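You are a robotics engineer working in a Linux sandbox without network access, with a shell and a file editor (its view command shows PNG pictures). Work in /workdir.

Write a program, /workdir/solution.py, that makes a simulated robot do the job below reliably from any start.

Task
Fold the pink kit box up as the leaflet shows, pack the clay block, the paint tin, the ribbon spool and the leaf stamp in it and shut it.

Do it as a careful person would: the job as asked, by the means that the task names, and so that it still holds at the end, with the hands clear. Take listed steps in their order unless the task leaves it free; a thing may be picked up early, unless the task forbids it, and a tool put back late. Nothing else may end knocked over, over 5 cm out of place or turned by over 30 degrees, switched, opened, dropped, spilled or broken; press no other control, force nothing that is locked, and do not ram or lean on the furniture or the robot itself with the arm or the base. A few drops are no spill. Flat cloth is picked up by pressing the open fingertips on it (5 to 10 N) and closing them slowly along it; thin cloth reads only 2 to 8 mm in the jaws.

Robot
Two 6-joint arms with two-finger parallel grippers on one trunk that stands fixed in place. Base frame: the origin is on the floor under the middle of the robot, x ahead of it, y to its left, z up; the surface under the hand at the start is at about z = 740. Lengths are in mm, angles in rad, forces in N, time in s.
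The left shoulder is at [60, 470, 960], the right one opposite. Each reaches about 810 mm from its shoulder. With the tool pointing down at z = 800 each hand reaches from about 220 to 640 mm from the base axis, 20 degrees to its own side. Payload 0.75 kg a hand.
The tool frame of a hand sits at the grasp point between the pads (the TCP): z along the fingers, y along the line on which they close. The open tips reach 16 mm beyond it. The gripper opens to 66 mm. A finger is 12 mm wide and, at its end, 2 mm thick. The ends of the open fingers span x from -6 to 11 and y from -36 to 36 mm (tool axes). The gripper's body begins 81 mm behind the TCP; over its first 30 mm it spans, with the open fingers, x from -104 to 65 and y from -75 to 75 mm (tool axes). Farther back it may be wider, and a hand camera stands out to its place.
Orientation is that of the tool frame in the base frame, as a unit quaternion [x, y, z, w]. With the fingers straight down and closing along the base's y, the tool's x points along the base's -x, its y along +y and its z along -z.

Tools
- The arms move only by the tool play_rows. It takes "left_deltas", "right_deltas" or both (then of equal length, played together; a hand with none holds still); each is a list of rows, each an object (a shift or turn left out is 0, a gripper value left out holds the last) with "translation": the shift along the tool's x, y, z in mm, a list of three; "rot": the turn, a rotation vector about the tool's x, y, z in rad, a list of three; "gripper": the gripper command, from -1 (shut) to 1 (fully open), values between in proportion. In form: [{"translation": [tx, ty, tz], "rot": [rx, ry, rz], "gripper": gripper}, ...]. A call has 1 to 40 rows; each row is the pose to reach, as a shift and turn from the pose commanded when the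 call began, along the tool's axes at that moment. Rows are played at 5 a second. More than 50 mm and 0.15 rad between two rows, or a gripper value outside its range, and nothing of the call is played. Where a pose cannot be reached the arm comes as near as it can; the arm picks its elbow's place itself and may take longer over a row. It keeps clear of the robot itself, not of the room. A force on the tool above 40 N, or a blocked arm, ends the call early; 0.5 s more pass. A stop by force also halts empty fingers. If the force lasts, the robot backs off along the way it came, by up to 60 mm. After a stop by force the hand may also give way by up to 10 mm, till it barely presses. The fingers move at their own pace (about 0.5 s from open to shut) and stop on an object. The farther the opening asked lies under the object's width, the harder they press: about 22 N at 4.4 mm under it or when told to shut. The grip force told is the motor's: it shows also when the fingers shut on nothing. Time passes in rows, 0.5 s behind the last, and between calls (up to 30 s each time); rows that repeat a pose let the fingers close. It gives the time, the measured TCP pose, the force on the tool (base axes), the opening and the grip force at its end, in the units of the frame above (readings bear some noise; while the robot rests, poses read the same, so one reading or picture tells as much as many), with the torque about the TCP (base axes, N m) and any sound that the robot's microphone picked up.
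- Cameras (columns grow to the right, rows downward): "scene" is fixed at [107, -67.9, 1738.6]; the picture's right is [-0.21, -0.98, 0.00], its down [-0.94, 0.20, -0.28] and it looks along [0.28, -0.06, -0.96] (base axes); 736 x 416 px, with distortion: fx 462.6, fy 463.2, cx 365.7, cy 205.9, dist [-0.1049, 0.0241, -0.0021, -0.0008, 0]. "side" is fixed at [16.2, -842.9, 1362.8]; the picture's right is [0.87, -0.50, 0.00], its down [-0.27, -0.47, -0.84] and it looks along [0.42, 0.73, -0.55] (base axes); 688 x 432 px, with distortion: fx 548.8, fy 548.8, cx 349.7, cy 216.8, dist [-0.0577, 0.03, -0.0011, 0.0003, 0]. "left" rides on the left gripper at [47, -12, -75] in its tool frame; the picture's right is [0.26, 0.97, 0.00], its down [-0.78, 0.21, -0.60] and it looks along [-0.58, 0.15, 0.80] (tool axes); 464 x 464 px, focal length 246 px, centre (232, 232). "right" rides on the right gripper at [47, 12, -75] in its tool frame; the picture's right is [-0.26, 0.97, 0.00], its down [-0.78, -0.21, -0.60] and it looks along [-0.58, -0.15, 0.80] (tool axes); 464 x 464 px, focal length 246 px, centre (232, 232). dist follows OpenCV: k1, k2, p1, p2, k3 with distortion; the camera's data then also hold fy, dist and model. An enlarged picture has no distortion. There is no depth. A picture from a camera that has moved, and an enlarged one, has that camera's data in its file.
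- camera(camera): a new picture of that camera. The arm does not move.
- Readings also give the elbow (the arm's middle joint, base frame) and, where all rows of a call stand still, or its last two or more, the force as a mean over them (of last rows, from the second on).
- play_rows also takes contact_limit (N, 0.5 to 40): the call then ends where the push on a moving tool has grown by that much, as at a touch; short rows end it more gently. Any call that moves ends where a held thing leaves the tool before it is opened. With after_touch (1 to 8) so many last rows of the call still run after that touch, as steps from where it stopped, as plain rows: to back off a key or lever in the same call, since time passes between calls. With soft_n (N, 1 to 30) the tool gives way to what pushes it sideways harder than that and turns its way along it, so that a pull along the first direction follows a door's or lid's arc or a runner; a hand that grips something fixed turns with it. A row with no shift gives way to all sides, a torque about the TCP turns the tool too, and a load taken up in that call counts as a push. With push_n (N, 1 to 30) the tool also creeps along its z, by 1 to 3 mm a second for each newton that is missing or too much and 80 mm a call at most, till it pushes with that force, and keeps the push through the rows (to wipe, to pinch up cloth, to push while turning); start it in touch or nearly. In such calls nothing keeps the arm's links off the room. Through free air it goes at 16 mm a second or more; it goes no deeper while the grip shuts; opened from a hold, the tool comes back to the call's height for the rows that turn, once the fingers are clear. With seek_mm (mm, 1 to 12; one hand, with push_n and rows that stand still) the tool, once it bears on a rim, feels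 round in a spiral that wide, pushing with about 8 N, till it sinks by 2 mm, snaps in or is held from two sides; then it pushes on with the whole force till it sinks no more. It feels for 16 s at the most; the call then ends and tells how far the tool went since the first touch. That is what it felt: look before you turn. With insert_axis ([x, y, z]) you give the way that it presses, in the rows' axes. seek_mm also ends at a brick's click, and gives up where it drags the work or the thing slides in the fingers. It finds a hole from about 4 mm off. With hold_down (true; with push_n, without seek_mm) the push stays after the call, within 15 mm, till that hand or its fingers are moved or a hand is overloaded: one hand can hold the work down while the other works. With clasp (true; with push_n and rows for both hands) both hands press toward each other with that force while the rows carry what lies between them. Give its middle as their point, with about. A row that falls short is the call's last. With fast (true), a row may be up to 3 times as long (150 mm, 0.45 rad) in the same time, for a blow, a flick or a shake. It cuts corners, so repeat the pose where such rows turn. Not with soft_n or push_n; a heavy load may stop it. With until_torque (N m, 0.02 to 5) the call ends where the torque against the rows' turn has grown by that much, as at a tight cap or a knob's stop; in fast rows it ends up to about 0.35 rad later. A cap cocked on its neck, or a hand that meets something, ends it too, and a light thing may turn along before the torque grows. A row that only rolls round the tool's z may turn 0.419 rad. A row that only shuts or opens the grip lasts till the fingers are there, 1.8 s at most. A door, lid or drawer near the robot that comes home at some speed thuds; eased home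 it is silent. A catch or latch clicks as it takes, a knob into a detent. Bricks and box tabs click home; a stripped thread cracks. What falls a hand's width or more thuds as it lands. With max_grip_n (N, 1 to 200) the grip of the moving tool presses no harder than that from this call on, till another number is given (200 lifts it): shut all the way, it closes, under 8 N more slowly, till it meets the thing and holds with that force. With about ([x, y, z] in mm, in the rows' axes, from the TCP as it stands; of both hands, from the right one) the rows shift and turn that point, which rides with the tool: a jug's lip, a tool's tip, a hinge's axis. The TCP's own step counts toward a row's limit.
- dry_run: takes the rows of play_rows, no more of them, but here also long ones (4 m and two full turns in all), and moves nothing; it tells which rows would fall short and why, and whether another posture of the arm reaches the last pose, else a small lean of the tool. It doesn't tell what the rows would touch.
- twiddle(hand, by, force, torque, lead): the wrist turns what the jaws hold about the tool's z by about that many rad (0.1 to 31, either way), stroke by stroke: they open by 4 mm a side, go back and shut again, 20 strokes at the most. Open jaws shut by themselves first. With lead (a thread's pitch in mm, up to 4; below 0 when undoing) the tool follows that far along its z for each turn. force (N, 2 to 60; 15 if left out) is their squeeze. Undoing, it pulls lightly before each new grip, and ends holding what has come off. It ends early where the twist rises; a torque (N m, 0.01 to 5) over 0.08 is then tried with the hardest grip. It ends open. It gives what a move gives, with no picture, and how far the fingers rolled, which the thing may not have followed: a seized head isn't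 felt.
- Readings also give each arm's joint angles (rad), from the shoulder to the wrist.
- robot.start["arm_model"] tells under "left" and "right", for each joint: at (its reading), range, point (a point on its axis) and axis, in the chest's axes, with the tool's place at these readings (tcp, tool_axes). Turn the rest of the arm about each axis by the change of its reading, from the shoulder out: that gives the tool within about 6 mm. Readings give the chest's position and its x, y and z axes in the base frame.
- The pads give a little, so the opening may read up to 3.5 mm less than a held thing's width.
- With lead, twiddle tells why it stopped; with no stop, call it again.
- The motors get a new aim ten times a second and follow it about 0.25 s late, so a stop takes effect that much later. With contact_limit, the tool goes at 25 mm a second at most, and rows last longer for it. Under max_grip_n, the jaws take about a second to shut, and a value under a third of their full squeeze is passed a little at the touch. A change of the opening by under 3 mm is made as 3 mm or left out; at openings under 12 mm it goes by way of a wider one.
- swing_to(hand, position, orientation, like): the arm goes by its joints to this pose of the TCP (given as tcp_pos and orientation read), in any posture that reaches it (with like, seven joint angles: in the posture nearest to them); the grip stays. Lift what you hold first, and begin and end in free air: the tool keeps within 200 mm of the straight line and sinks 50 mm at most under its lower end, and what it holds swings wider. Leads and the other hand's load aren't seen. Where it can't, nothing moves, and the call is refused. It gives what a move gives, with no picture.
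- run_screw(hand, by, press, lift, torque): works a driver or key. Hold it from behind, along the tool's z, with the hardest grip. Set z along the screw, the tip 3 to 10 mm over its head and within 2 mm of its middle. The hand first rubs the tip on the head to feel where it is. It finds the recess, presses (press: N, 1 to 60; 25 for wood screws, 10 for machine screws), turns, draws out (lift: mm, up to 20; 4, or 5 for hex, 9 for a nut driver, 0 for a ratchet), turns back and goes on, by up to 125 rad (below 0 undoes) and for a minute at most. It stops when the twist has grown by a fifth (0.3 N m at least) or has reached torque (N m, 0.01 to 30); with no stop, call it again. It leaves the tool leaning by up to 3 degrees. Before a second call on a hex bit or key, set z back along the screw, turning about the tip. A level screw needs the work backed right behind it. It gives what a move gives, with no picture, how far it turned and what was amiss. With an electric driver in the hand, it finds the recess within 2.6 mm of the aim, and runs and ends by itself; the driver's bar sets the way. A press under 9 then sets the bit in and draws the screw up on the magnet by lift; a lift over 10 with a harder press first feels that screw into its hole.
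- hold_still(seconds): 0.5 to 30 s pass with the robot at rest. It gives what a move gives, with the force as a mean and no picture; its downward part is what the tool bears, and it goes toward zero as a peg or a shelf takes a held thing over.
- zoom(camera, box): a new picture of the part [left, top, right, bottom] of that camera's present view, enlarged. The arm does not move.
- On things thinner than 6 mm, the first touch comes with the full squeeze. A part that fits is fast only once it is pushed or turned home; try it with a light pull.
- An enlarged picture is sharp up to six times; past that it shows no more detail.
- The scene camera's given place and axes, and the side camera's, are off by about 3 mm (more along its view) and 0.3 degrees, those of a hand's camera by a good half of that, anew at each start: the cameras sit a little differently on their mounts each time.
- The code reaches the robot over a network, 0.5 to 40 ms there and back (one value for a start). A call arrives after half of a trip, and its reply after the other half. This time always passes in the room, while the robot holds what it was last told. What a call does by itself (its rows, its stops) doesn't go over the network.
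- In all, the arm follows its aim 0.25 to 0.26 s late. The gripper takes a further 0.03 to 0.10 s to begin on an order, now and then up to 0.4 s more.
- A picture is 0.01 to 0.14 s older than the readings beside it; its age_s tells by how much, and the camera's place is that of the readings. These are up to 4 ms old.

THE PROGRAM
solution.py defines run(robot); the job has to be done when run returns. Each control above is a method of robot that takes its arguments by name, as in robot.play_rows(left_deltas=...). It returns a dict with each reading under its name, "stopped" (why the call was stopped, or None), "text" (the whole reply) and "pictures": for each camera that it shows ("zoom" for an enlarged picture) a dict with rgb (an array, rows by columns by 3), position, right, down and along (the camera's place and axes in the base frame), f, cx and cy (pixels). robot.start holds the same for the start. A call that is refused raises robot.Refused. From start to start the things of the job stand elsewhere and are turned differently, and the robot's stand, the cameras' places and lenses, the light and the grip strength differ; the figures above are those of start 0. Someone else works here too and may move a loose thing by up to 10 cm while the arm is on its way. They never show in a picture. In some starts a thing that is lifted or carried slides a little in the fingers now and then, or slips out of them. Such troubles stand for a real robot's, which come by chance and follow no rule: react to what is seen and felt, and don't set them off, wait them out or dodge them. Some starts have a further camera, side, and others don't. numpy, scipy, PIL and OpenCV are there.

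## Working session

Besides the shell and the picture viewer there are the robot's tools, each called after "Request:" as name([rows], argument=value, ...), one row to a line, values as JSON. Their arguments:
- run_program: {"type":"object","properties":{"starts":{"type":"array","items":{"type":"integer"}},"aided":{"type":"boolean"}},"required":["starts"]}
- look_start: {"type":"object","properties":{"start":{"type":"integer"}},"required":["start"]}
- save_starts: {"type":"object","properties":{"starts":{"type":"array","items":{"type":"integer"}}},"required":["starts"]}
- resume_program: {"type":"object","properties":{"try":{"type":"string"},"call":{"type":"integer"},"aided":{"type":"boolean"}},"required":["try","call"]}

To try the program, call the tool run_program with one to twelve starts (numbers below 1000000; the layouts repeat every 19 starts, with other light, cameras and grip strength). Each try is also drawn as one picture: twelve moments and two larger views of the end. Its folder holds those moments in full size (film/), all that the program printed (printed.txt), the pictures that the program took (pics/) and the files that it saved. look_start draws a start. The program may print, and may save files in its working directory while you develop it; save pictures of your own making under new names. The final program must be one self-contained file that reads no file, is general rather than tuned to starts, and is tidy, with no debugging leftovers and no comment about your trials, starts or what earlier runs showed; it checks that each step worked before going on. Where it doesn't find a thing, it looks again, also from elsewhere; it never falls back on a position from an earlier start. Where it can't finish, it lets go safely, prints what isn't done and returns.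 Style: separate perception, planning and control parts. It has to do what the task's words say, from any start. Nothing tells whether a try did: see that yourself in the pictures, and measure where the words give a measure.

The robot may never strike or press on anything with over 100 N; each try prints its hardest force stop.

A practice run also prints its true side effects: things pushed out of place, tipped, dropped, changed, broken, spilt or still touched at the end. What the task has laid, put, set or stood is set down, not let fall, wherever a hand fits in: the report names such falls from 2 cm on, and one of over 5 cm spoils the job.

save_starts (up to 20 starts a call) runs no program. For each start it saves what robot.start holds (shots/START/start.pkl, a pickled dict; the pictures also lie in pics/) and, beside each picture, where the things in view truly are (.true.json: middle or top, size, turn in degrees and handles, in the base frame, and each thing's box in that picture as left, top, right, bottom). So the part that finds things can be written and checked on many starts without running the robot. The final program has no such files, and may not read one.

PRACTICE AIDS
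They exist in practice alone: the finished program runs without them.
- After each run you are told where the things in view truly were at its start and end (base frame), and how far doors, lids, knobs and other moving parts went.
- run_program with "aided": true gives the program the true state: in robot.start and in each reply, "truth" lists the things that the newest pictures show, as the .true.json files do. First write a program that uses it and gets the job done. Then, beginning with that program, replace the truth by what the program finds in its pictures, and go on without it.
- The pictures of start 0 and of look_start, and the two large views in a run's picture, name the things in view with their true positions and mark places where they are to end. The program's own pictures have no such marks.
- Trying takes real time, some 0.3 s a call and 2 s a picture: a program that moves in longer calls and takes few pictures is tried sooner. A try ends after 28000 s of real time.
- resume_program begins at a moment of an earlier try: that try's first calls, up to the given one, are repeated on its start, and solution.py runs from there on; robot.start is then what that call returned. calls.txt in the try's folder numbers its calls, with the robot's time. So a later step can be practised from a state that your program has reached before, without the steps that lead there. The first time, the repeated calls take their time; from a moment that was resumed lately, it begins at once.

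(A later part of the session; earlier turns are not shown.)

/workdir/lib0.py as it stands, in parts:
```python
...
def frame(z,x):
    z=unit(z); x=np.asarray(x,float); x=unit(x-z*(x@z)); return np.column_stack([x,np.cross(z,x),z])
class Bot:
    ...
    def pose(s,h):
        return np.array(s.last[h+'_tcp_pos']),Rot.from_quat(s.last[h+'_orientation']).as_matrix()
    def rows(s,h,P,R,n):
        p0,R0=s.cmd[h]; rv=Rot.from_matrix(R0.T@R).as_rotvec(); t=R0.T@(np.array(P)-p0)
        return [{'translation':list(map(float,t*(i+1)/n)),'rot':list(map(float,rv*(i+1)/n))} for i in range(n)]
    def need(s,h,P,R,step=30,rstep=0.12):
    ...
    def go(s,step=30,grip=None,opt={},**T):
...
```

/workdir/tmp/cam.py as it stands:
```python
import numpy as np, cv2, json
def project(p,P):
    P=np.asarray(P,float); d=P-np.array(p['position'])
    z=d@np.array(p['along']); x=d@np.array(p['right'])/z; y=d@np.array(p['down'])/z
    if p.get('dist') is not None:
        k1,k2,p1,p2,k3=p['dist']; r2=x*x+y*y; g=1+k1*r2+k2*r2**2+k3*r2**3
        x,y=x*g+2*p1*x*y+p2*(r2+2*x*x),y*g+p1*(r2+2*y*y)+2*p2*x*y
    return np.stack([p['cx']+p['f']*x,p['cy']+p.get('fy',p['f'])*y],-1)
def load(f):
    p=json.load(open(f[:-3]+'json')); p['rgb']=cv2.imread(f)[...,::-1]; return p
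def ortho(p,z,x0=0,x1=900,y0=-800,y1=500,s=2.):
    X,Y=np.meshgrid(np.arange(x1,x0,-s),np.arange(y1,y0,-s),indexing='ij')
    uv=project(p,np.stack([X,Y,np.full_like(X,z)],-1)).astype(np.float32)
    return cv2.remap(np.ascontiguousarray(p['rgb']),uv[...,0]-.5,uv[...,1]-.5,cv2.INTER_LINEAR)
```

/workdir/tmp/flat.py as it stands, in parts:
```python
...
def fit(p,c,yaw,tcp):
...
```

View /workdir/tmp/a.png

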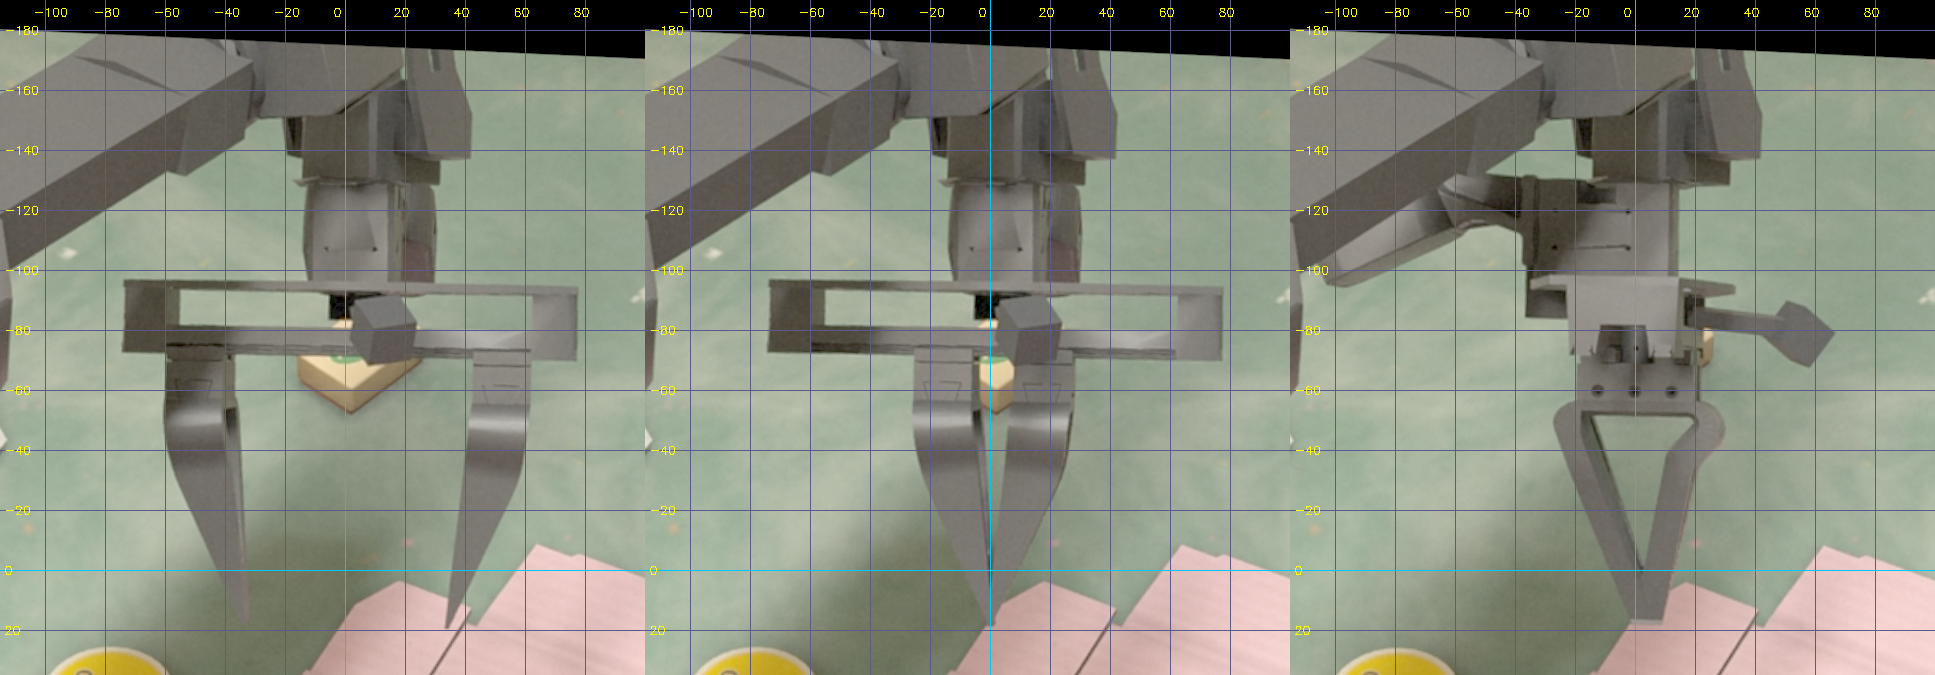

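```bash
cd /workdir; cat > kin.py <<'E'
import numpy as np
from scipy.spatial.transform import Rotation as Rot
SIDE={'left':-1,'right':1}
T0=np.array([[0,0,1.],[0,1,0],[-1,0,0]])
LA=np.hypot(59.55,300); AA=np.arctan2(59.55,300); LB=300.; LT=200.
def Rx(a): c,s=np.cos(a),np.sin(a); return np.array([[1,0,0],[0,c,-s],[0,s,c]])
def Ry(a): c,s=np.cos(a),np.sin(a); return np.array([[c,0,s],[0,1,0],[-s,0,c]])
def Rz(a): c,s=np.cos(a),np.sin(a); return np.array([[c,-s,0],[s,c,0],[0,0,1]])
def fk(h,q,jac=False):
    m=SIDE[h]; S=np.array([60,-470.*m,960]); R1=Rz(m*q[0]); R2=R1@Ry(q[1]); E=S+R2@[59.55,0,300]
    R3=R2@Ry(q[2]-np.pi/2); W=E+R3[:,0]*LB; R4=R3@Rx(m*q[3]); R5=R4@Ry(q[4]); R=R5@Rx(m*q[5])@T0; P=W+LT*R[:,2]
    if not jac: return P,R
    ax=np.array([m*R1[:,2],R1[:,1],R1[:,1],m*R3[:,0],R4[:,1],m*R5[:,0]]); pt=np.array([S,S,E,W,W,W])
    return P,R,np.vstack([np.cross(ax,P-pt).T,ax.T]),E,W
def ik(h,P,R,ref=None):
    m=SIDE[h]; d=P-LT*R[:,2]-[60,-470.*m,960]; a=np.arctan2(d[1],d[0]); r=np.hypot(d[0],d[1]); D=np.hypot(r,d[2])
    if D>=LA+LB: return None
    q2=np.arctan2(r,d[2])-np.arccos((LA*LA+D*D-LB*LB)/(2*LA*D))-AA
    q3=np.pi-np.arccos((LA*LA+LB*LB-D*D)/(2*LA*LB))+AA
    M=(Rz(a)@Ry(q2+q3-np.pi/2)).T@R@T0.T
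    q5=np.arccos(np.clip(M[0,0],-1,1)); q4=np.arctan2(M[1,0],-M[2,0]); q6=np.arctan2(M[0,1],M[0,2])
    q=np.array([m*a,q2,q3,m*q4,q5,m*q6])
    if ref is not None:
        w=lambda x:(x+np.pi)%(2*np.pi)-np.pi
        q2_=q.copy(); q2_[3]=w(q[3]+np.pi); q2_[4]*=-1; q2_[5]=w(q[5]+np.pi)
        if abs(q2_-ref).sum()<abs(q-ref).sum(): q=q2_
    return q
def q6(r,h): q=r[h+'_joint angles']; return np.array([q[0],q[1],q[3],q[4],q[5],q[6]])
E
cat > solution.py <<'E'
import sys; sys.path.insert(0,'/workdir'); sys.path.insert(0,'/workdir/tmp')
from lib0 import *
from kin import *
import json,builtins,lib0
lib0.print=lambda *a:None
def run(robot):
    b=Bot(robot); rng=np.random.default_rng(0); log=[]
    b.go(left=([300,250,1000],frame([0,0,-1],[-1,0,0])))
    for h,P0,z0 in(('right',[360,-150,880.],[0,0.2,-1]),('left',[330,30,880.],[0.1,-0.3,-1])):
        P0=np.array(P0); R0=frame(z0,[-1,0,0])
        r=robot.swing_to(hand=h,position=P0.tolist(),orientation=Rot.from_matrix(R0).as_quat().tolist()); b.cmd[h]=(P0,R0)
        def rec(r): log.append(dict(h=h,cmd=b.cmd[h],**{k:v for k,v in r.items() if k not in('pictures','text')}))
        rec(r); rec(robot.hold_still(seconds=1))
        for i in range(25):
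            P=P0+rng.uniform(-1,1,3)*[50,70,50]; R=Rot.from_rotvec(rng.uniform(-1,1,3)*[.4,.3,.6]).as_matrix()@R0
            if ik(h,P,R) is None or ik(h,P,R)[2]<0.55: continue
            rec(b.go(**{h:(P,R)})); rec(robot.hold_still(seconds=1))
        b.go(**{h:(P0,R0)})
        for d in([1,0,0],[0,1,0],[0,0,1]):
            for k in list(range(0,16,2))+list(range(16,-16,-2))+list(range(-16,1,2)):
                rec(b.go(**{h:(P0+np.array(d)*k,R0)}))
        r=robot.swing_to(hand=h,position=P0.tolist(),orientation=Rot.from_matrix(R0).as_quat().tolist()); b.cmd[h]=(P0,R0);rec(r)
        if h=='right': b.go(right=([330,-350,1000],frame([0,0,-1],[-1,0,0])))
    pickle.dump(log,open('log.pkl','wb'))
E
```

```text
(no output)
```

Request:
run_program(starts=[12])

```text
start 12: the program ran to its end; ended at 316 s after 308 calls; force stops 0; side effects: none; picture: runs/008_start12/film.png
truly, at the start (base frame, mm): pink kit box middle [298.0, -121.0, 741.0], turned 138.0 degrees; clay block middle [452.0, 87.0, 749.0], turned -83.0 degrees; pink kit box inside top [297.0, -122.0, 743.0], turned 138.0 degrees; paint tin middle [582.0, 45.0, 749.0], turned -165.0 degrees; ribbon spool middle [550.0, -205.0, 749.0], turned -110.0 degrees; leaf stamp middle [603.0, -141.0, 749.0], turned -82.0 degrees; pink kit box right front ear middle [295.0, 40.0, 741.0], turned to -0.0 degrees (shut 90.0, open 0.0); pink kit box inner wall middle [413.0, 5.0, 741.0], turned to 0.0 degrees (shut 90.0, open 0.0); pink kit box wall top middle [394.0, -15.0, 741.0], turned to -0.0 degrees (shut 90.0, open 0.0); pink kit box front wall middle [376.0, -35.0, 741.0], turned to -0.0 degrees (shut 90.0, open 0.0); pink kit box right side middle [216.0, -47.0, 741.0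], turned to 0.0 degrees (shut 90.0, open 0.0); pink kit box left front ear middle [459.0, -108.0, 741.0], turned to -0.0 degrees (shut 90.0, open 0.0); pink kit box left side middle [381.0, -195.0, 741.0], turned to 0.0 degrees (shut 90.0, open 0.0); pink kit box back wall middle [221.0, -207.0, 741.0], turned to -0.0 degrees (shut 90.0, open 0.0); pink kit box left back ear middle [303.0, -281.0, 741.0], turned to 0.0 degrees (shut 90.0, open 0.0); pink kit box lid middle [147.0, -289.0, 741.0], turned to 0.0 degrees (shut 90.0, open 0.0)
truly, at the end (base frame, mm): pink kit box middle [298.0, -121.0, 741.0], turned 138.0 degrees; clay block middle [452.0, 87.0, 749.0], turned -83.0 degrees; pink kit box inside top [297.0, -122.0, 743.0], turned 138.0 degrees; paint tin middle [582.0, 45.0, 749.0], turned -165.0 degrees; ribbon spool middle [550.0, -205.0, 749.0], turned -110.0 degrees; leaf stamp middle [603.0, -141.0, 749.0], turned -82.0 degrees; pink kit box right front ear middle [295.0, 40.0, 741.0], turned to -0.0 degrees (shut 90.0, open 0.0); pink kit box wall top middle [394.0, -15.0, 741.0], turned to -0.0 degrees (shut 90.0, open 0.0); pink kit box front wall middle [376.0, -35.0, 741.0], turned to -0.0 degrees (shut 90.0, open 0.0); pink kit box inner wall middle [413.0, 5.0, 741.0], turned to 0.0 degrees (shut 90.0, open 0.0); pink kit box right side middle [216.0, -47.0, 741.0], turned to 0.0 degrees (shut 90.0, open 0.0); leaflet middle [413.0, -467.0, 873.0], turned -133.0 degrees; pink kit box left front ear middle [459.0, -108.0, 741.0], turned to -0.0 degrees (shut 90.0, open 0.0); pink kit box left back ear middle [303.0, -281.0, 741.0], turned to 0.0 degrees (shut 90.0, open 0.0); pink kit box left side middle [381.0, -195.0, 741.0], turned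 to 0.0 degrees (shut 90.0, open 0.0); pink kit box left lid wing middle [219.0, -359.0, 741.0], turned to 0.0 degrees (shut 90.0, open 0.0)
truly, parts that move: pink kit box right front ear turns from 90 (shut) to 0 (open) degrees: -0 at the start, -0 to -0 on the way, -0 at the end; pink kit box inner wall turns from 90 (shut) to 0 (open) degrees: 0 at the start, 0 to 0 on the way, 0 at the end; pink kit box wall top turns from 90 (shut) to 0 (open) degrees: -0 at the start, -0 to -0 on the way, -0 at the end; pink kit box front wall turns from 90 (shut) to 0 (open) degrees: -0 at the start, -0 to -0 on the way, -0 at the end; pink kit box right side turns from 90 (shut) to 0 (open) degrees: 0 at the start, 0 to 0 on the way, 0 at the end; pink kit box left front ear turns from 90 (shut) to 0 (open) degrees: -0 at the start, -0 to -0 on the way, -0 at the end; pink kit box left side turns from 90 (shut) to 0 (open) degrees: 0 at the start, 0 to 0 on the way, 0 at the end; pink kit box back wall turns from 90 (shut) to 0 (open) degrees: -0 at the start, -0 to -0 on the way, -0 at the end
```

```bash
cd /workdir; cat > tmp/an1.py <<'E'
import sys,glob,pickle; sys.path.insert(0,'.')
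from kin import *
np.set_printoptions(precision=1,suppress=True,linewidth=220)
log=pickle.load(open(sorted(glob.glob('runs/*/log.pkl'))[-1],'rb'))
for h in('right','left'):
  L=[l for l in log if l['h']==h]; E=[];TT=[]
  for i,l in enumerate(L):
    q=q6(l,h); P,R,J,_,_=fk(h,q,True); qc=ik(h,*l['cmd'],ref=q); J[:3]/=1000
    tau=J.T@np.r_[l[h+'_wrist_force'],l[h+'_moment']]; E.append((qc-q)*1000); TT.append(tau)
    if h=='right' and (i<14 or 52<i<92 and i%2): print(i,l['time'],'fk err',P-l[h+'_tcp_pos'],'cmd-p',l['cmd'][0]-l[h+'_tcp_pos'],'dq mrad',(qc-q)*1000,'tau*10',tau*10)
  E=np.array(E);TT=np.array(TT)
  for j in range(6):
    A=np.c_[TT[:,j],np.ones(len(E))]; c=np.linalg.lstsq(A,E[:,j],rcond=None)[0]; print(h,j,'mrad/Nm',c,'resid',np.std(A@c-E[:,j]).round(2),'range',np.percentile(E[:,j],[5,50,95]),np.round(np.percentile(TT[:,j],[5,50,95]),2).tolist())
E
python3 tmp/an1.py
```

```text
0 3.5 fk err [-0.2 -0.  -0.2] cmd-p [ 0.9 -0.4  1. ] dq mrad [-3.7 -5.6  5.4  5.  -9.1 -2.3] tau*10 [  2.4 -12.7 -10.9   1.6  -1.    0.1]
1 5.0 fk err [-0.4  0.2  0. ] cmd-p [ 1.1 -0.2  1.7] dq mrad [-3.7 -5.6  3.4  3.  -7.1 -2.3] tau*10 [  1.8 -10.7  -9.8   1.4  -0.9   0.4]
2 6.7 fk err [ 0.5  0.  -0.4] cmd-p [3.  3.3 5.1] dq mrad [  4.   -5.4 -13.5  -5.5   6.6  -2.2] tau*10 [-5.9  7.  25.2 -1.8 14.3  0.2]
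3 8.2 fk err [ 0.2 -0.3  0.1] cmd-p [2.8 3.1 4.9] dq mrad [  4.   -5.4 -11.5  -5.5   2.6   1.8] tau*10 [-1.1  7.6 26.5  0.6 14.6  0.1]
4 10.9 fk err [ 0.4  0.  -0.5] cmd-p [ 1.8  3.2 17.3] dq mrad [  2.  -40.1   5.9  14.1  -7.4  -1. ] tau*10 [ -4.8   1.5 -21.    1.9 -11.6  -0.4]
5 12.4 fk err [-0.3  0.7  0. ] cmd-p [ 1.9  3.1 17.2] dq mrad [  0.  -38.1   3.9  10.1  -5.4  -1. ] tau*10 [ -6.    1.4 -19.7   1.8 -10.6  -0.1]
6 14.5 fk err [0.2 0.2 0.2] cmd-p [3.1 1.2 5.2] dq mrad [ -1.4  -4.5 -12.3  -1.7   5.2  -8. ] tau*10 [-2.   8.2 27.4 -1.6 14.7  0.2]
7 16.1 fk err [-0.2  0.2 -0.5] cmd-p [2.4 1.4 5. ] dq mrad [-1.4 -7.5 -9.3  0.3  2.2 -6. ] tau*10 [-0.3 10.5 27.4 -0.6 13.5  0.2]
8 17.4 fk err [-0.4  0.  -0.7] cmd-p [-1.4  1.2  0.6] dq mrad [ 6.5 -6.   4.6 -6.5 -5.3  8.5] tau*10 [ -1.2 -10.8 -12.4  -0.6  -3.   -0.2]
9 18.9 fk err [-0.2 -0.2 -0. ] cmd-p [-1.1  1.   1.8] dq mrad [ 5.5 -6.   2.6 -4.5 -2.3  8.5] tau*10 [ -5.9 -13.4 -10.2  -1.9   0.   -0.5]
10 20.6 fk err [-0.   0.3 -0.5] cmd-p [ 0.4  0.6 15.8] dq mrad [ -3.9 -38.2   2.7  10.3   5.3  -3.5] tau*10 [ -9.8   3.9 -20.6   1.7 -17.4   0. ]
11 22.1 fk err [ 0.2  0.1 -0.3] cmd-p [ 0.6  0.6 15.3] dq mrad [ -1.9 -36.2   0.7   5.3   5.3  -2.5] tau*10 [ -6.9   5.2 -16.2   1.2 -14.6   0. ]
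12 23.4 fk err [-0.4  0.1 -0.3] cmd-p [ 0.2  0.2 -0.1] dq mrad [ 2.5 -1.8  1.9 -7.8 -8.2  7.8] tau*10 [-0.7 -9.  -7.6  1.5 -0.5  0.4]
13 24.9 fk err [ 0.6 -0.2 -0.2] cmd-p [0.4 0.4 1. ] dq mrad [ 2.5 -3.8  1.9 -1.8 -4.2  4.8] tau*10 [ -5.4 -15.9 -14.4   0.6  -3.   -0.1]
53 87.0 fk err [-0.1  0.1 -0.2] cmd-p [ 6.6  3.5 18.6] dq mrad [ -7.  -33.4 -15.1   5.1   6.8  -7.3] tau*10 [ 2.6 14.2 15.1  0.3  3.3  0.3]
55 88.5 fk err [ 0.   0.4 -0.2] cmd-p [ 6.   3.3 14.9] dq mrad [ -6.6 -25.1 -14.4   5.4   5.6 -11.2] tau*10 [ 3.  15.  21.3  0.   6.9  0.3]
57 89.9 fk err [-0.5  0.6 -0.2] cmd-p [ 5.2  2.4 11.1] dq mrad [ -8.  -16.7 -13.8   5.7   5.6 -12. ] tau*10 [ 3.4 12.5 23.3  0.1  9.5  0.4]
59 91.3 fk err [-0.8  0.3 -0.5] cmd-p [4.6 2.2 8.1] dq mrad [ -7.4  -8.2 -17.4   6.    8.6 -12.7] tau*10 [ 0.  10.5 24.8 -1.5 11.   0.4]
61 92.8 fk err [-0.4  0.  -0.4] cmd-p [2.4 1.9 6.2] dq mrad [ -3.4  -8.2 -10.4   6.    5.6  -9.7] tau*10 [ 3.2 -0.3  5.6  0.9  3.4  0.3]
63 94.2 fk err [-0.1  0.7  0.1] cmd-p [0.1 1.5 7. ] dq mrad [ -1.  -16.7   2.2   5.7   0.6  -5. ] tau*10 [  0.2  -7.7 -15.    1.4  -5.7  -0.1]
65 95.7 fk err [-0.3  0.4  0. ] cmd-p [ 0.4  2.4 10.8] dq mrad [  0.4 -25.1   1.6   5.4  -1.4  -3.2] tau*10 [ -2.   -6.4 -21.3   1.  -10.3  -0.1]
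67 97.1 fk err [-0.1  0.3 -0.4] cmd-p [ 1.7  2.4 13.9] dq mrad [ -1.  -33.4   1.9   5.1  -2.2  -4.3] tau*10 [ -6.1  -1.2 -23.5  -0.5 -14.1  -0.5]
69 98.6 fk err [-0.5  0.3 -0.4] cmd-p [ 1.7  3.1 16.5] dq mrad [ -0.4 -39.7   2.    4.8  -3.   -3.3] tau*10 [ -4.8   0.5 -24.2  -0.3 -15.2  -0.3]
71 100.0 fk err [-0.5 -0.3 -0.5] cmd-p [ 2.1  3.  16.3] dq mrad [ -0.6 -37.9  -1.1   5.4  -1.7  -6.1] tau*10 [ -2.   -0.5 -24.1   1.5 -14.1   0.2]
73 101.5 fk err [-0.4  0.2 -0.5] cmd-p [ 1.7  2.9 16.2] dq mrad [ -0.8 -39.    0.6   5.   -0.3  -4.8] tau*10 [ -3.9   4.2 -21.1   0.3 -14.    0.1]
75 102.9 fk err [ 0.1  0.2 -0. ] cmd-p [ 1.1  2.9 15.5] dq mrad [  1.2 -38.1   3.2   4.6  -1.8  -3.4] tau*10 [ -4.9  -0.9 -25.3   0.1 -15.3  -0.1]
77 104.3 fk err [-0.1  0.3  0.3] cmd-p [ 3.6  2.7 16. ] dq mrad [ -3.8 -34.1  -3.8   4.6   1.2  -7.4] tau*10 [-0.4  5.  -9.7  0.6 -7.6  0. ]
79 105.8 fk err [-0.3 -0.2 -0.1] cmd-p [ 5.6  3.3 15.1] dq mrad [ -5.8 -26.  -14.4   5.    4.7 -11.8] tau*10 [ 5.3 14.7 14.1  1.1  2.5  0.5]
81 107.2 fk err [-0.4  0.2  0.1] cmd-p [ 5.8  3.  12.6] dq mrad [ -7.6 -17.9 -17.1   5.4   7.3 -13.1] tau*10 [ 4.  12.  20.3  0.3  7.7  0.3]
83 108.7 fk err [-0.9  0.1 -0.2] cmd-p [4.8 2.6 9.1] dq mrad [ -7.4  -9.7 -18.    5.8   8.  -12.3] tau*10 [ 1.8  7.5 20.6 -0.7  9.3  0.1]
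85 110.1 fk err [0.3 0.1 0.2] cmd-p [3.9 2.2 6.5] dq mrad [ -4.7  -5.6 -13.6   6.    6.9 -11.3] tau*10 [ 4.7  6.8 22.8 -0.2 11.2 -0. ]
87 111.5 fk err [-0.6 -0.1 -0.7] cmd-p [2.3 3.9 5.5] dq mrad [  0.4  -3.8 -15.9   4.3   5.2  -4.7] tau*10 [-2.4  2.9 22.  -2.3 11.8  0.2]
89 113.0 fk err [-0.4 -0.4 -0.7] cmd-p [2.6 3.8 5.3] dq mrad [  0.3  -2.9 -16.4   4.6   4.7  -5.2] tau*10 [ 3.8  5.4 24.5 -0.3 12.9 -0.1]
91 114.4 fk err [-0.2  0.1 -0.5] cmd-p [2.4 4.  6.3] dq mrad [  0.2  -5.  -16.1   4.9   7.3  -3.8] tau*10 [ 2.7  6.1 26.5 -0.3 14.1  0.1]
right 0 mrad/Nm [-3.6 -0.5] resid 3.47 range [-6.8  0.3  4.9] [-0.6, -0.03, 0.45]
right 1 mrad/Nm [ -1.7 -20.5] resid 14.36 range [-40.6 -20.3  -2.8] [-1.16, 0.38, 1.53]
right 2 mrad/Nm [-4.2 -5.2] resid 3.6 range [-18.4  -4.8   5.4] [-2.47, -0.05, 2.71]
right 3 mrad/Nm [9.9 1.8] resid 4.29 range [-5.4  1.8  7.8] [-0.22, 0.01, 0.19]
right 4 mrad/Nm [4.1 0.4] resid 4.5 range [-7.8  1.   8.9] [-1.47, -0.07, 1.52]
right 5 mrad/Nm [-68.9  -2.1] resid 5.58 range [-12.1  -3.2   6.7] [-0.04, 0.0, 0.04]
left 0 mrad/Nm [-3.7 -1.1] resid 2.67 range [-5.5 -1.6  4. ] [-0.69, -0.01, 0.66]
left 1 mrad/Nm [  0.4 -24.7] resid 15.53 range [-45.2 -26.5  -2.8] [-1.02, 0.41, 1.61]
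left 2 mrad/Nm [-3.9 -4.7] resid 3.14 range [-18.   -4.1   6.6] [-2.62, 0.01, 2.79]
left 3 mrad/Nm [-8.3  2.7] resid 5.55 range [-8.   3.6 10.3] [-0.22, 0.02, 0.18]
left 4 mrad/Nm [ 2.9 -1.7] resid 4.04 range [-8.9 -1.2  7.6] [-1.69, -0.19, 1.73]
left 5 mrad/Nm [41.6 -2.7] resid 6.63 range [-10.5  -3.7  10. ] [-0.05, -0.0, 0.04]
```

```bash
cd /workdir; cat > tmp/an2.py <<'E'
import sys,glob,pickle; sys.path.insert(0,'.')
from kin import *
np.set_printoptions(precision=1,suppress=True,linewidth=220)
log=pickle.load(open('runs/008_start12/log.pkl','rb'))
for h in('right','left'):
  L=[l for l in log if l['h']==h]
  rows=[]
  for i in range(2,len(L)):
    l=L[i]; q=q6(l,h); qp=q6(L[i-1],h); P,R,J,E,W=fk(h,q,True); qc=ik(h,*l['cmd'],ref=q); S=np.array([60,-470*SIDE[h],960])
    rad=np.array([np.cos(q[0]),SIDE[h]*np.sin(q[0]),0])
    rows.append(np.r_[i,q-qp,(qc-q)*1000,(E-S)@rad,(W-E)@rad,(P-W)@rad])
  rows=np.array(rows)
  for j in range(6):
    for s in(1,-1):
      for nm,m in(('big',rows[:,1+j]*s>0.03),('small',(rows[:,1+j]*s>0.0025)&(rows[:,0]>53)&(rows[:,1+j]*s<0.02))):
        if m.sum()>1: print(h,j,s,nm,m.sum(),'mean %.1f sd %.1f'%(rows[m,7+j].mean(),rows[m,7+j].std()),end=' | ')
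    print()
  m=rows[:,2]<-0.03; print(np.c_[rows[m,8],rows[m,13:]][np.argsort(rows[m,13])].T)
  m=rows[:,2]>0.03; print(np.c_[rows[m,8],rows[m,13:]][np.argsort(rows[m,13])].T)
  for l in L[:2]+L[-2:]: print((ik(h,*l['cmd'],ref=q6(l,h))-q6(l,h))*1000)
E
python3 tmp/an2.py
```

```text
right 0 1 big 10 mean 4.2 sd 1.6 | right 0 1 small 18 mean 0.7 sd 1.7 | right 0 -1 big 13 mean -3.7 sd 2.1 | right 0 -1 small 19 mean -4.3 sd 1.9 | 
right 1 1 big 12 mean -2.4 sd 2.7 | right 1 1 small 10 mean -5.3 sd 0.9 | right 1 -1 big 11 mean -39.4 sd 2.6 | right 1 -1 small 13 mean -39.3 sd 1.0 | 
right 2 1 big 13 mean 5.1 sd 3.0 | right 2 1 small 32 mean 2.0 sd 2.0 | right 2 -1 big 11 mean -19.4 sd 5.9 | right 2 -1 small 31 mean -14.6 sd 2.0 | 
right 3 1 big 11 mean 7.8 sd 6.7 | right 3 1 small 2 mean 0.5 sd 2.1 | right 3 -1 big 13 mean -3.5 sd 3.6 | 
right 4 1 big 13 mean 9.4 sd 5.0 | right 4 1 small 24 mean 4.5 sd 2.1 | right 4 -1 big 13 mean -6.9 sd 5.5 | right 4 -1 small 22 mean -4.8 sd 2.6 | 
right 5 1 big 10 mean 5.3 sd 4.3 | right 5 1 small 19 mean -1.4 sd 4.5 | right 5 -1 big 15 mean -5.7 sd 5.2 | right 5 -1 small 17 mean -7.1 sd 4.3 | 
[[-33.1 -40.3 -40.9 -41.5 -37.6 -38.2 -40.1 -37.6 -43.5 -40.4 -39.8]
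 [ 89.5 104.9 130.8 133.8 135.2 142.8 157.2 160.9 183.4 186.3 203.3]
 [216.6 264.5 239.7 258.7 219.7 260.  239.  251.9 261.4 275.4 272.7]
 [ 83.7  50.6  80.5  72.8  65.4  18.   64.2  18.    6.9   0.5 -48.6]]
[[ -1.9  -1.8   1.2  -1.8  -4.5  -0.5  -6.   -5.2  -5.4   0.6  -5.4   1.9]
 [135.8 157.2 179.4 181.7 185.1 190.9 198.4 212.5 212.9 221.9 223.  258.8]
 [217.8 229.8 285.5 280.2 278.6 252.5 251.2 268.3 268.5 277.3 259.6 269.7]
 [ 42.2  50.    9.3 -18.4 -45.5  -7.3 -32.7 -21.4  15.  -37.3 -61.  -28.6]]
[-3.7 -5.6  5.4  5.  -9.1 -2.3]
[-3.7 -5.6  3.4  3.  -7.1 -2.3]
[  0.3 -32.6 -15.6  -2.    3.9   3.7]
[  0.3 -32.6 -11.6  -2.    1.9   3.7]
left 0 1 big 14 mean 2.7 sd 2.5 | left 0 1 small 16 mean 1.3 sd 0.7 | left 0 -1 big 9 mean -4.8 sd 1.2 | left 0 -1 small 17 mean -4.3 sd 1.3 | 
left 1 1 big 11 mean -2.4 sd 2.1 | left 1 1 small 10 mean -5.4 sd 1.1 | left 1 -1 big 11 mean -38.8 sd 9.9 | left 1 -1 small 10 mean -43.9 sd 0.8 | 
left 2 1 big 13 mean 2.0 sd 4.9 | left 2 1 small 29 mean 4.6 sd 1.7 | left 2 -1 big 12 mean -18.9 sd 5.6 | left 2 -1 small 26 mean -12.6 sd 1.5 | 
left 3 1 big 12 mean 8.4 sd 4.4 | left 3 -1 big 14 mean -8.1 sd 5.3 | 
left 4 1 big 10 mean 8.9 sd 3.8 | left 4 1 small 27 mean 0.4 sd 0.9 | left 4 -1 big 14 mean -2.8 sd 5.5 | left 4 -1 small 29 mean -7.1 sd 1.1 | 
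left 5 1 big 14 mean 8.6 sd 6.3 | left 5 1 small 25 mean -1.0 sd 0.7 | left 5 -1 big 12 mean -7.1 sd 2.6 | left 5 -1 small 23 mean -9.1 sd 1.8 | 
[[-41.  -38.1 -38.  -41.7 -44.3 -43.2 -27.2 -12.8 -44.8 -46.7 -49.3]
 [124.4 142.8 143.7 151.7 192.1 198.  202.8 208.  209.8 219.8 229.8]
 [247.2 255.4 263.  248.7 271.  264.4 269.2 254.  277.8 287.2 291. ]
 [ 88.9 107.1  34.9  59.4  20.6  49.3 103.8 102.8  55.8  30.   25.5]]
[[  1.4  -1.9  -2.5  -4.8   0.4  -2.3  -3.6  -1.1  -3.3  -2.2  -6.6]
 [198.7 208.7 209.1 209.6 212.9 225.3 236.7 241.1 252.5 260.3 265. ]
 [252.2 253.8 251.2 262.5 288.4 278.1 275.8 284.8 299.6 299.7 289. ]
 [ 18.5  39.7  46.7  12.8  56.8  -2.2 -14.3   4.  -12.5 -24.2   4. ]]
[  4.5  -3.2 -17.   -1.   -7.2  10.7]
[  2.5  -4.2 -14.   -1.   -5.2  10.7]
[ -0.5 -31.2 -10.    2.   -0.2  -1.3]
[ -0.5 -31.2 -10.    2.   -0.2  -1.3]
```

```bash
cd /workdir
cat > ctl.py <<'E'
import numpy as np, pickle
from scipy.spatial.transform import Rotation as Rot
from kin import *
np.set_printoptions(precision=1,suppress=True,linewidth=200)
def unit(v): v=np.asarray(v,float); return v/np.linalg.norm(v)
def frame(z,x):
    z=unit(z); x=np.asarray(x,float); x=unit(x-z*(x@z)); return np.column_stack([x,np.cross(z,x),z])
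def frame_y(z,y):
    z=unit(z); y=np.asarray(y,float); y=unit(y-z*(y@z)); return np.column_stack([np.cross(y,z),y,z])
TIP=np.array([3,0,16.])
def band(h,q):
    reach=59.55*np.cos(q[1])+300*np.sin(q[1])+300*np.sin(q[1]+q[2])
    lo=np.array([-4,-(9+.077*reach),-16,-5,-6.5,-6]); hi=np.array([3,-4,3.5,5,6.5,6]); return lo/1e3,hi/1e3
def slerp(R0,R1,t): return R0@Rot.from_rotvec(Rot.from_matrix(R0.T@R1).as_rotvec()*t).as_matrix()
class Arm:
    def __init__(s,h,r):
        s.h=h; s.read(r); s.dp=np.zeros(3); s.dR=np.eye(3); s.grip=1.
        lo,hi=band(h,s.q); s.qc=s.q+(lo+hi)/2*0; s.cmd=(s.P.copy(),frame([0,0,-1],[-1,0,0])); s.qd=s.q.copy(); s.lag=np.zeros(6); s.trim=np.zeros(6); s.aim=s.true()
    def read(s,r):
        s.P=np.array(r[s.h+'_tcp_pos']); s.R=Rot.from_quat(r[s.h+'_orientation']).as_matrix(); s.q=q6(r,s.h); s.F=np.array(r[s.h+'_wrist_force']); s.gap=r[s.h+'_finger_gap']
    def true(s): return s.P+s.dp,s.R@s.dR
    def tip(s): P,R=s.true(); return P+R@TIP
    def rows(s,poses):
        out=[]; p0,R0=s.cmd; prev=s.cmd
        for P,R,g in poses:
            q=ik(s.h,P-s.dp,R@s.dR.T,s.qd)
            if q is None: raise RuntimeError(f'{s.h} unreachable {P}')
            lo,hi=band(s.h,q); d=q-s.qd; w=np.clip(d/0.002,-1,1)
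            s.lag=np.clip(s.lag+np.where(w>0,w*(hi-s.lag),-w*(lo-s.lag)),lo,hi); s.qd=q
            s.qc=q+s.lag+s.trim; Pc,Rc=fk(s.h,s.qc)
            row={'translation':(R0.T@(Pc-p0)).tolist(),'rot':Rot.from_matrix(R0.T@Rc).as_rotvec().tolist()}
            if g is not None: row['gripper']=float(g); s.grip=g
            out.append(row); s.cmd=(Pc,Rc); s.aim=(P,R)
        return out
class Bot:
    def __init__(s,robot):
        s.r=robot; s.last=robot.start; s.arm={h:Arm(h,s.last) for h in('left','right')}; s.log=[]; s.verbose=True
    def took(s,r):
        s.last=r
        for a in s.arm.values(): a.read(r)
        s.log.append(dict(cmd={h:a.qc.copy() for h,a in s.arm.items()},qd={h:a.qd.copy() for h,a in s.arm.items()},**{k:v for k,v in r.items() if k not in('pictures',)}))
        return r
    def play(s,paths,tag='',**opt):
        n=max(map(len,paths.values()))
        paths={h:p+[p[-1]]*(n-len(p)) for h,p in paths.items()}
        for i in range(0,n,40):
            r=s.took(s.r.play_rows(**{h+'_deltas':s.arm[h].rows(p[i:i+40]) for h,p in paths.items()},**opt))
            extra=[l for l in r['text'].split('\n') if not l.startswith(('left_','right_','chest','time','left joints','right joints'))]
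            if extra: print('   !!',extra)
        if s.verbose:
            for h in paths:
                a=s.arm[h]; print(f"{r['time']:.0f} {tag} {h[0]} err",a.true()[0]-a.aim[0],'F',a.F,'gap',a.gap)
        return r
    def line(s,h,way,step=25,rstep=0.11):
        """way: list of (tip, R, grip[, step])"""
        P,R=s.arm[h].aim; T=P+R@TIP; out=[]
        for w in way:
            T1,R1,g=w[:3]; st=w[3] if len(w)>3 else step; T1=np.asarray(T1,float)
            n=int(max(1,np.ceil(np.linalg.norm(T1-T)/st),np.ceil(Rot.from_matrix(R.T@R1).magnitude()/rstep)))
            for i in range(1,n+1):
                Ri=slerp(R,R1,i/n); out.append((T+(T1-T)*i/n-Ri@TIP,Ri,g))
            T,R=T1,R1
        return out
    def go(s,tag='',opt={},**ways): return s.play({h:s.line(h,w) for h,w in ways.items()},tag,**opt)
    def pic(s,cam): return s.took(s.r.camera(camera=cam))['pictures'][cam]
    def zoom(s,cam,box): return s.took(s.r.zoom(camera=cam,box=box))['pictures']['zoom']
    def truth(s): return {t['name'].replace('pink kit box ','').replace('pink kit ',''):t for t in s.last.get('truth',[])}
    def angles(s):
        T=s.truth(); return {k:t['now'] for k,t in T.items() if abs(t.get('now',0))>1}|{'box':(T['box']['centre'],T['box']['yaw'],T['box']['tilt']) if 'box' in T else None}
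E
cat > solution.py <<'E'
import sys; sys.path.insert(0,'/workdir'); sys.path.insert(0,'/workdir/tmp')
from ctl import *
from cam import project
import flat
def run(robot):
    b=Bot(robot); T=b.truth(); c=np.array(T['box']['centre']); c[2]=740; yaw=T['box']['yaw']
    B=Rz(np.radians(yaw-90)); u,v,z=B.T; W=lambda *p:c+B@np.array(p,float)
    def calib(h):
        a=b.arm[h]; p=b.pic(h); x,n,f,m=flat.fit(p,c,yaw,a.P)
        dR=a.R.T@Rot.from_rotvec(x[3:]/57.3).as_matrix()@a.R
        print('calib',h,'q',np.round(a.q,2).tolist(),x,'tool',a.R.T@x[:3],np.degrees(Rot.from_matrix(dR).as_rotvec()),n,round(f,2))
        if f>0.75: a.dp=x[:3]; a.dR=dR
    def lean(d,deg): return -z*np.cos(np.radians(deg))+unit(d)*np.sin(np.radians(deg))
    def look():
        p=robot.start['pictures']['scene']; q=project(p,W(0,-50,20)); b.zoom('scene',[int(q[0]-130),int(q[1]-73),int(q[0]+130),int(q[1]+73)])
    calib('left'); calib('right')
    RL=frame(lean([.4,-.9,0],30),[-1,0,0])
    b.go(left=[(W(40,60,130),RL,1)],right=[(W(0,-150,130),frame(-z,-u),1)]); calib('left'); calib('right')
    b.go(right=[(W(40,-110,80),frame(-z,[-1,0,0]),1)]); calib('right')
    RR=frame_y(lean(v,50),v)
    b.go(left=[(W(30,40,60),RL,1)],right=[(W(0,-120,80),RR,1)]); calib('left'); calib('right')
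    off=RR@[0,33,0]
    b.go('hold',left=[(W(20,20,20),RL,-1),(W(20,20,-6),RL,-1,6)])
    b.go('down',right=[(W(0,-142,15)+off,RR,1),(W(0,-142,0)+off,RR,1,4)])
    b.pic('right')
    for p in [(0,-142,-2),(0,-130,-1),(0,-130,8),(0,-126,18),(0,-110,25),(0,-90,25)]:
        b.go(str(p),right=[(W(*p)+off,RR,1,3)]); print('   ',b.angles())
        if p[1]==-126: b.pic('right'); look(); print('   ',b.angles())
    look(); print('   ',b.angles())
    b.go('back',right=[(W(0,-150,25)+off,RR,1,6)]); look(); print('   ',b.angles())
    b.go('shut',right=[(W(0,-150,38),RR,-1,10)])
    for vv in (-80,-65,-50):
        b.go('push',right=[(W(0,vv,33),RR,-1,6)]); print('   ',b.angles())
        b.go('back',right=[(W(0,-135,33),RR,-1,8)]); print('   ',b.angles())
    b.took(robot.hold_still(seconds=10)); look();print('   ',b.angles())
    pickle.dump(b.log,open('log.pkl','wb'))
E
```

```text
(no output)
```

Request:
run_program(starts=[12], aided=true)

```text
start 12: the program crashed; ended at 0 s after 1 calls; force stops 0; side effects: none; picture: runs/009_start12/film.png
truly, at the start (base frame, mm): pink kit box middle [298.0, -121.0, 741.0], turned 138.0 degrees; clay block middle [452.0, 87.0, 749.0], turned -83.0 degrees; pink kit box inside top [297.0, -122.0, 743.0], turned 138.0 degrees; paint tin middle [582.0, 45.0, 749.0], turned -165.0 degrees; ribbon spool middle [550.0, -205.0, 749.0], turned -110.0 degrees; leaf stamp middle [603.0, -141.0, 749.0], turned -82.0 degrees; pink kit box right front ear middle [295.0, 40.0, 741.0], turned to -0.0 degrees (shut 90.0, open 0.0); pink kit box inner wall middle [413.0, 5.0, 741.0], turned to 0.0 degrees (shut 90.0, open 0.0); pink kit box wall top middle [394.0, -15.0, 741.0], turned to -0.0 degrees (shut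 90.0, open 0.0); pink kit box front wall middle [376.0, -35.0, 741.0], turned to -0.0 degrees (shut 90.0, open 0.0); pink kit box right side middle [216.0, -47.0, 741.0], turned to 0.0 degrees (shut 90.0, open 0.0); pink kit box left front ear middle [459.0, -108.0, 741.0], turned to -0.0 degrees (shut 90.0, open 0.0); pink kit box left side middle [381.0, -195.0, 741.0], turned to 0.0 degrees (shut 90.0, open 0.0); pink kit box back wall middle [221.0, -207.0, 741.0], turned to -0.0 degrees (shut 90.0, open 0.0); pink kit box left back ear middle [303.0, -281.0, 741.0], turned to 0.0 degrees (shut 90.0, open 0.0); pink kit box lid middle [147.0, -289.0, 741.0], turned to 0.0 degrees (shut 90.0, open 0.0)
truly, at the end (base frame, mm): pink kit box middle [298.0, -121.0, 741.0], turned 138.0 degrees; clay block middle [452.0, 87.0, 749.0], turned -83.0 degrees; pink kit box inside top [297.0, -122.0, 743.0], turned 138.0 degrees; paint tin middle [582.0, 45.0, 749.0], turned -165.0 degrees; ribbon spool middle [550.0, -205.0, 749.0], turned -110.0 degrees; leaf stamp middle [603.0, -141.0, 749.0], turned -82.0 degrees; pink kit box right front ear middle [295.0, 40.0, 741.0], turned to -0.0 degrees (shut 90.0, open 0.0); pink kit box inner wall middle [413.0, 5.0, 741.0], turned to 0.0 degrees (shut 90.0, open 0.0); pink kit box wall top middle [394.0, -15.0, 741.0], turned to -0.0 degrees (shut 90.0, open 0.0); pink kit box front wall middle [376.0, -35.0, 741.0], turned to -0.0 degrees (shut 90.0, open 0.0); pink kit box right side middle [216.0, -47.0, 741.0], turned to 0.0 degrees (shut 90.0, open 0.0); pink kit box left front ear middle [459.0, -108.0, 741.0], turned to -0.0 degrees (shut 90.0, open 0.0); pink kit box left side middle [381.0, -195.0, 741.0], turned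 to 0.0 degrees (shut 90.0, open 0.0); pink kit box back wall middle [221.0, -207.0, 741.0], turned to -0.0 degrees (shut 90.0, open 0.0); pink kit box left back ear middle [303.0, -281.0, 741.0], turned to 0.0 degrees (shut 90.0, open 0.0); pink kit box lid middle [147.0, -289.0, 741.0], turned to 0.0 degrees (shut 90.0, open 0.0)
truly, parts that move: pink kit box right front ear turns from 90 (shut) to 0 (open) degrees: -0 at the start, -0 to -0 on the way, -0 at the end; pink kit box inner wall turns from 90 (shut) to 0 (open) degrees: 0 at the start, 0 to 0 on the way, 0 at the end; pink kit box wall top turns from 90 (shut) to 0 (open) degrees: -0 at the start, -0 to -0 on the way, -0 at the end; pink kit box front wall turns from 90 (shut) to 0 (open) degrees: -0 at the start, -0 to -0 on the way, -0 at the end; pink kit box right side turns from 90 (shut) to 0 (open) degrees: 0 at the start, 0 to 0 on the way, 0 at the end; pink kit box left front ear turns from 90 (shut) to 0 (open) degrees: -0 at the start, -0 to -0 on the way, -0 at the end; pink kit box left side turns from 90 (shut) to 0 (open) degrees: 0 at the start, 0 to 0 on the way, 0 at the end; pink kit box back wall turns from 90 (shut) to 0 (open) degrees: -0 at the start, -0 to -0 on the way, -0 at the end
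Traceback (most recent call last):
  File "solution.py", line 16, in run
    calib('left'); calib('right')
    ~~~~~^^^^^^^^
  File "solution.py", line 9, in calib
    a=b.arm[h]; p=b.pic(h); x,n,f,m=flat.fit(p,c,yaw,a.P)
                  ~~~~~^^^
  File "/workdir/ctl.py", line 65, in pic
    def pic(s,cam): return s.took(s.r.camera(camera=cam))['pictures'][cam]
                           ~~~~~~^^^^^^^^^^^^^^^^^^^^^^^^
  File "/workdir/ctl.py", line 40, in took
    for a in s.arm.values(): a.read(r)
                             ~~~~~~^^^
  File "/workdir/ctl.py", line 20, in read
    s.P=np.array(r[s.h+'_tcp_pos']); s.R=Rot.from_quat(r[s.h+'_orientation']).as_matrix(); s.q=q6(r,s.h); s.F=np.array(r[s.h+'_wrist_force']); s.gap=r[s.h+'_finger_gap']
                 ~^^^^^^^^^^^^^^^^
KeyError: 'left_tcp_pos'
```

```bash
cd /workdir; cat $(ls -d runs/* | tail -1)/printed.txt
```

```text
Traceback (most recent call last):
  File "solution.py", line 16, in run
    calib('left'); calib('right')
    ~~~~~^^^^^^^^
  File "solution.py", line 9, in calib
    a=b.arm[h]; p=b.pic(h); x,n,f,m=flat.fit(p,c,yaw,a.P)
                  ~~~~~^^^
  File "/workdir/ctl.py", line 65, in pic
    def pic(s,cam): return s.took(s.r.camera(camera=cam))['pictures'][cam]
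                           ~~~~~~^^^^^^^^^^^^^^^^^^^^^^^^
  File "/workdir/ctl.py", line 40, in took
    for a in s.arm.values(): a.read(r)
                             ~~~~~~^^^
  File "/workdir/ctl.py", line 20, in read
    s.P=np.array(r[s.h+'_tcp_pos']); s.R=Rot.from_quat(r[s.h+'_orientation']).as_matrix(); s.q=q6(r,s.h); s.F=np.array(r[s.h+'_wrist_force']); s.gap=r[s.h+'_finger_gap']
                 ~^^^^^^^^^^^^^^^^
KeyError: 'left_tcp_pos'
```

```bash
cd /workdir; python3 - <<'E'
s=open('ctl.py').read()
s=s.replace("""        s.last=r
        for a in s.arm.values(): a.read(r)""","""        s.last=r
        if 'left_tcp_pos' not in r: return r
        for a in s.arm.values(): a.read(r)""")
open('ctl.py','w').write(s)
E
```

```text
(no output)
```

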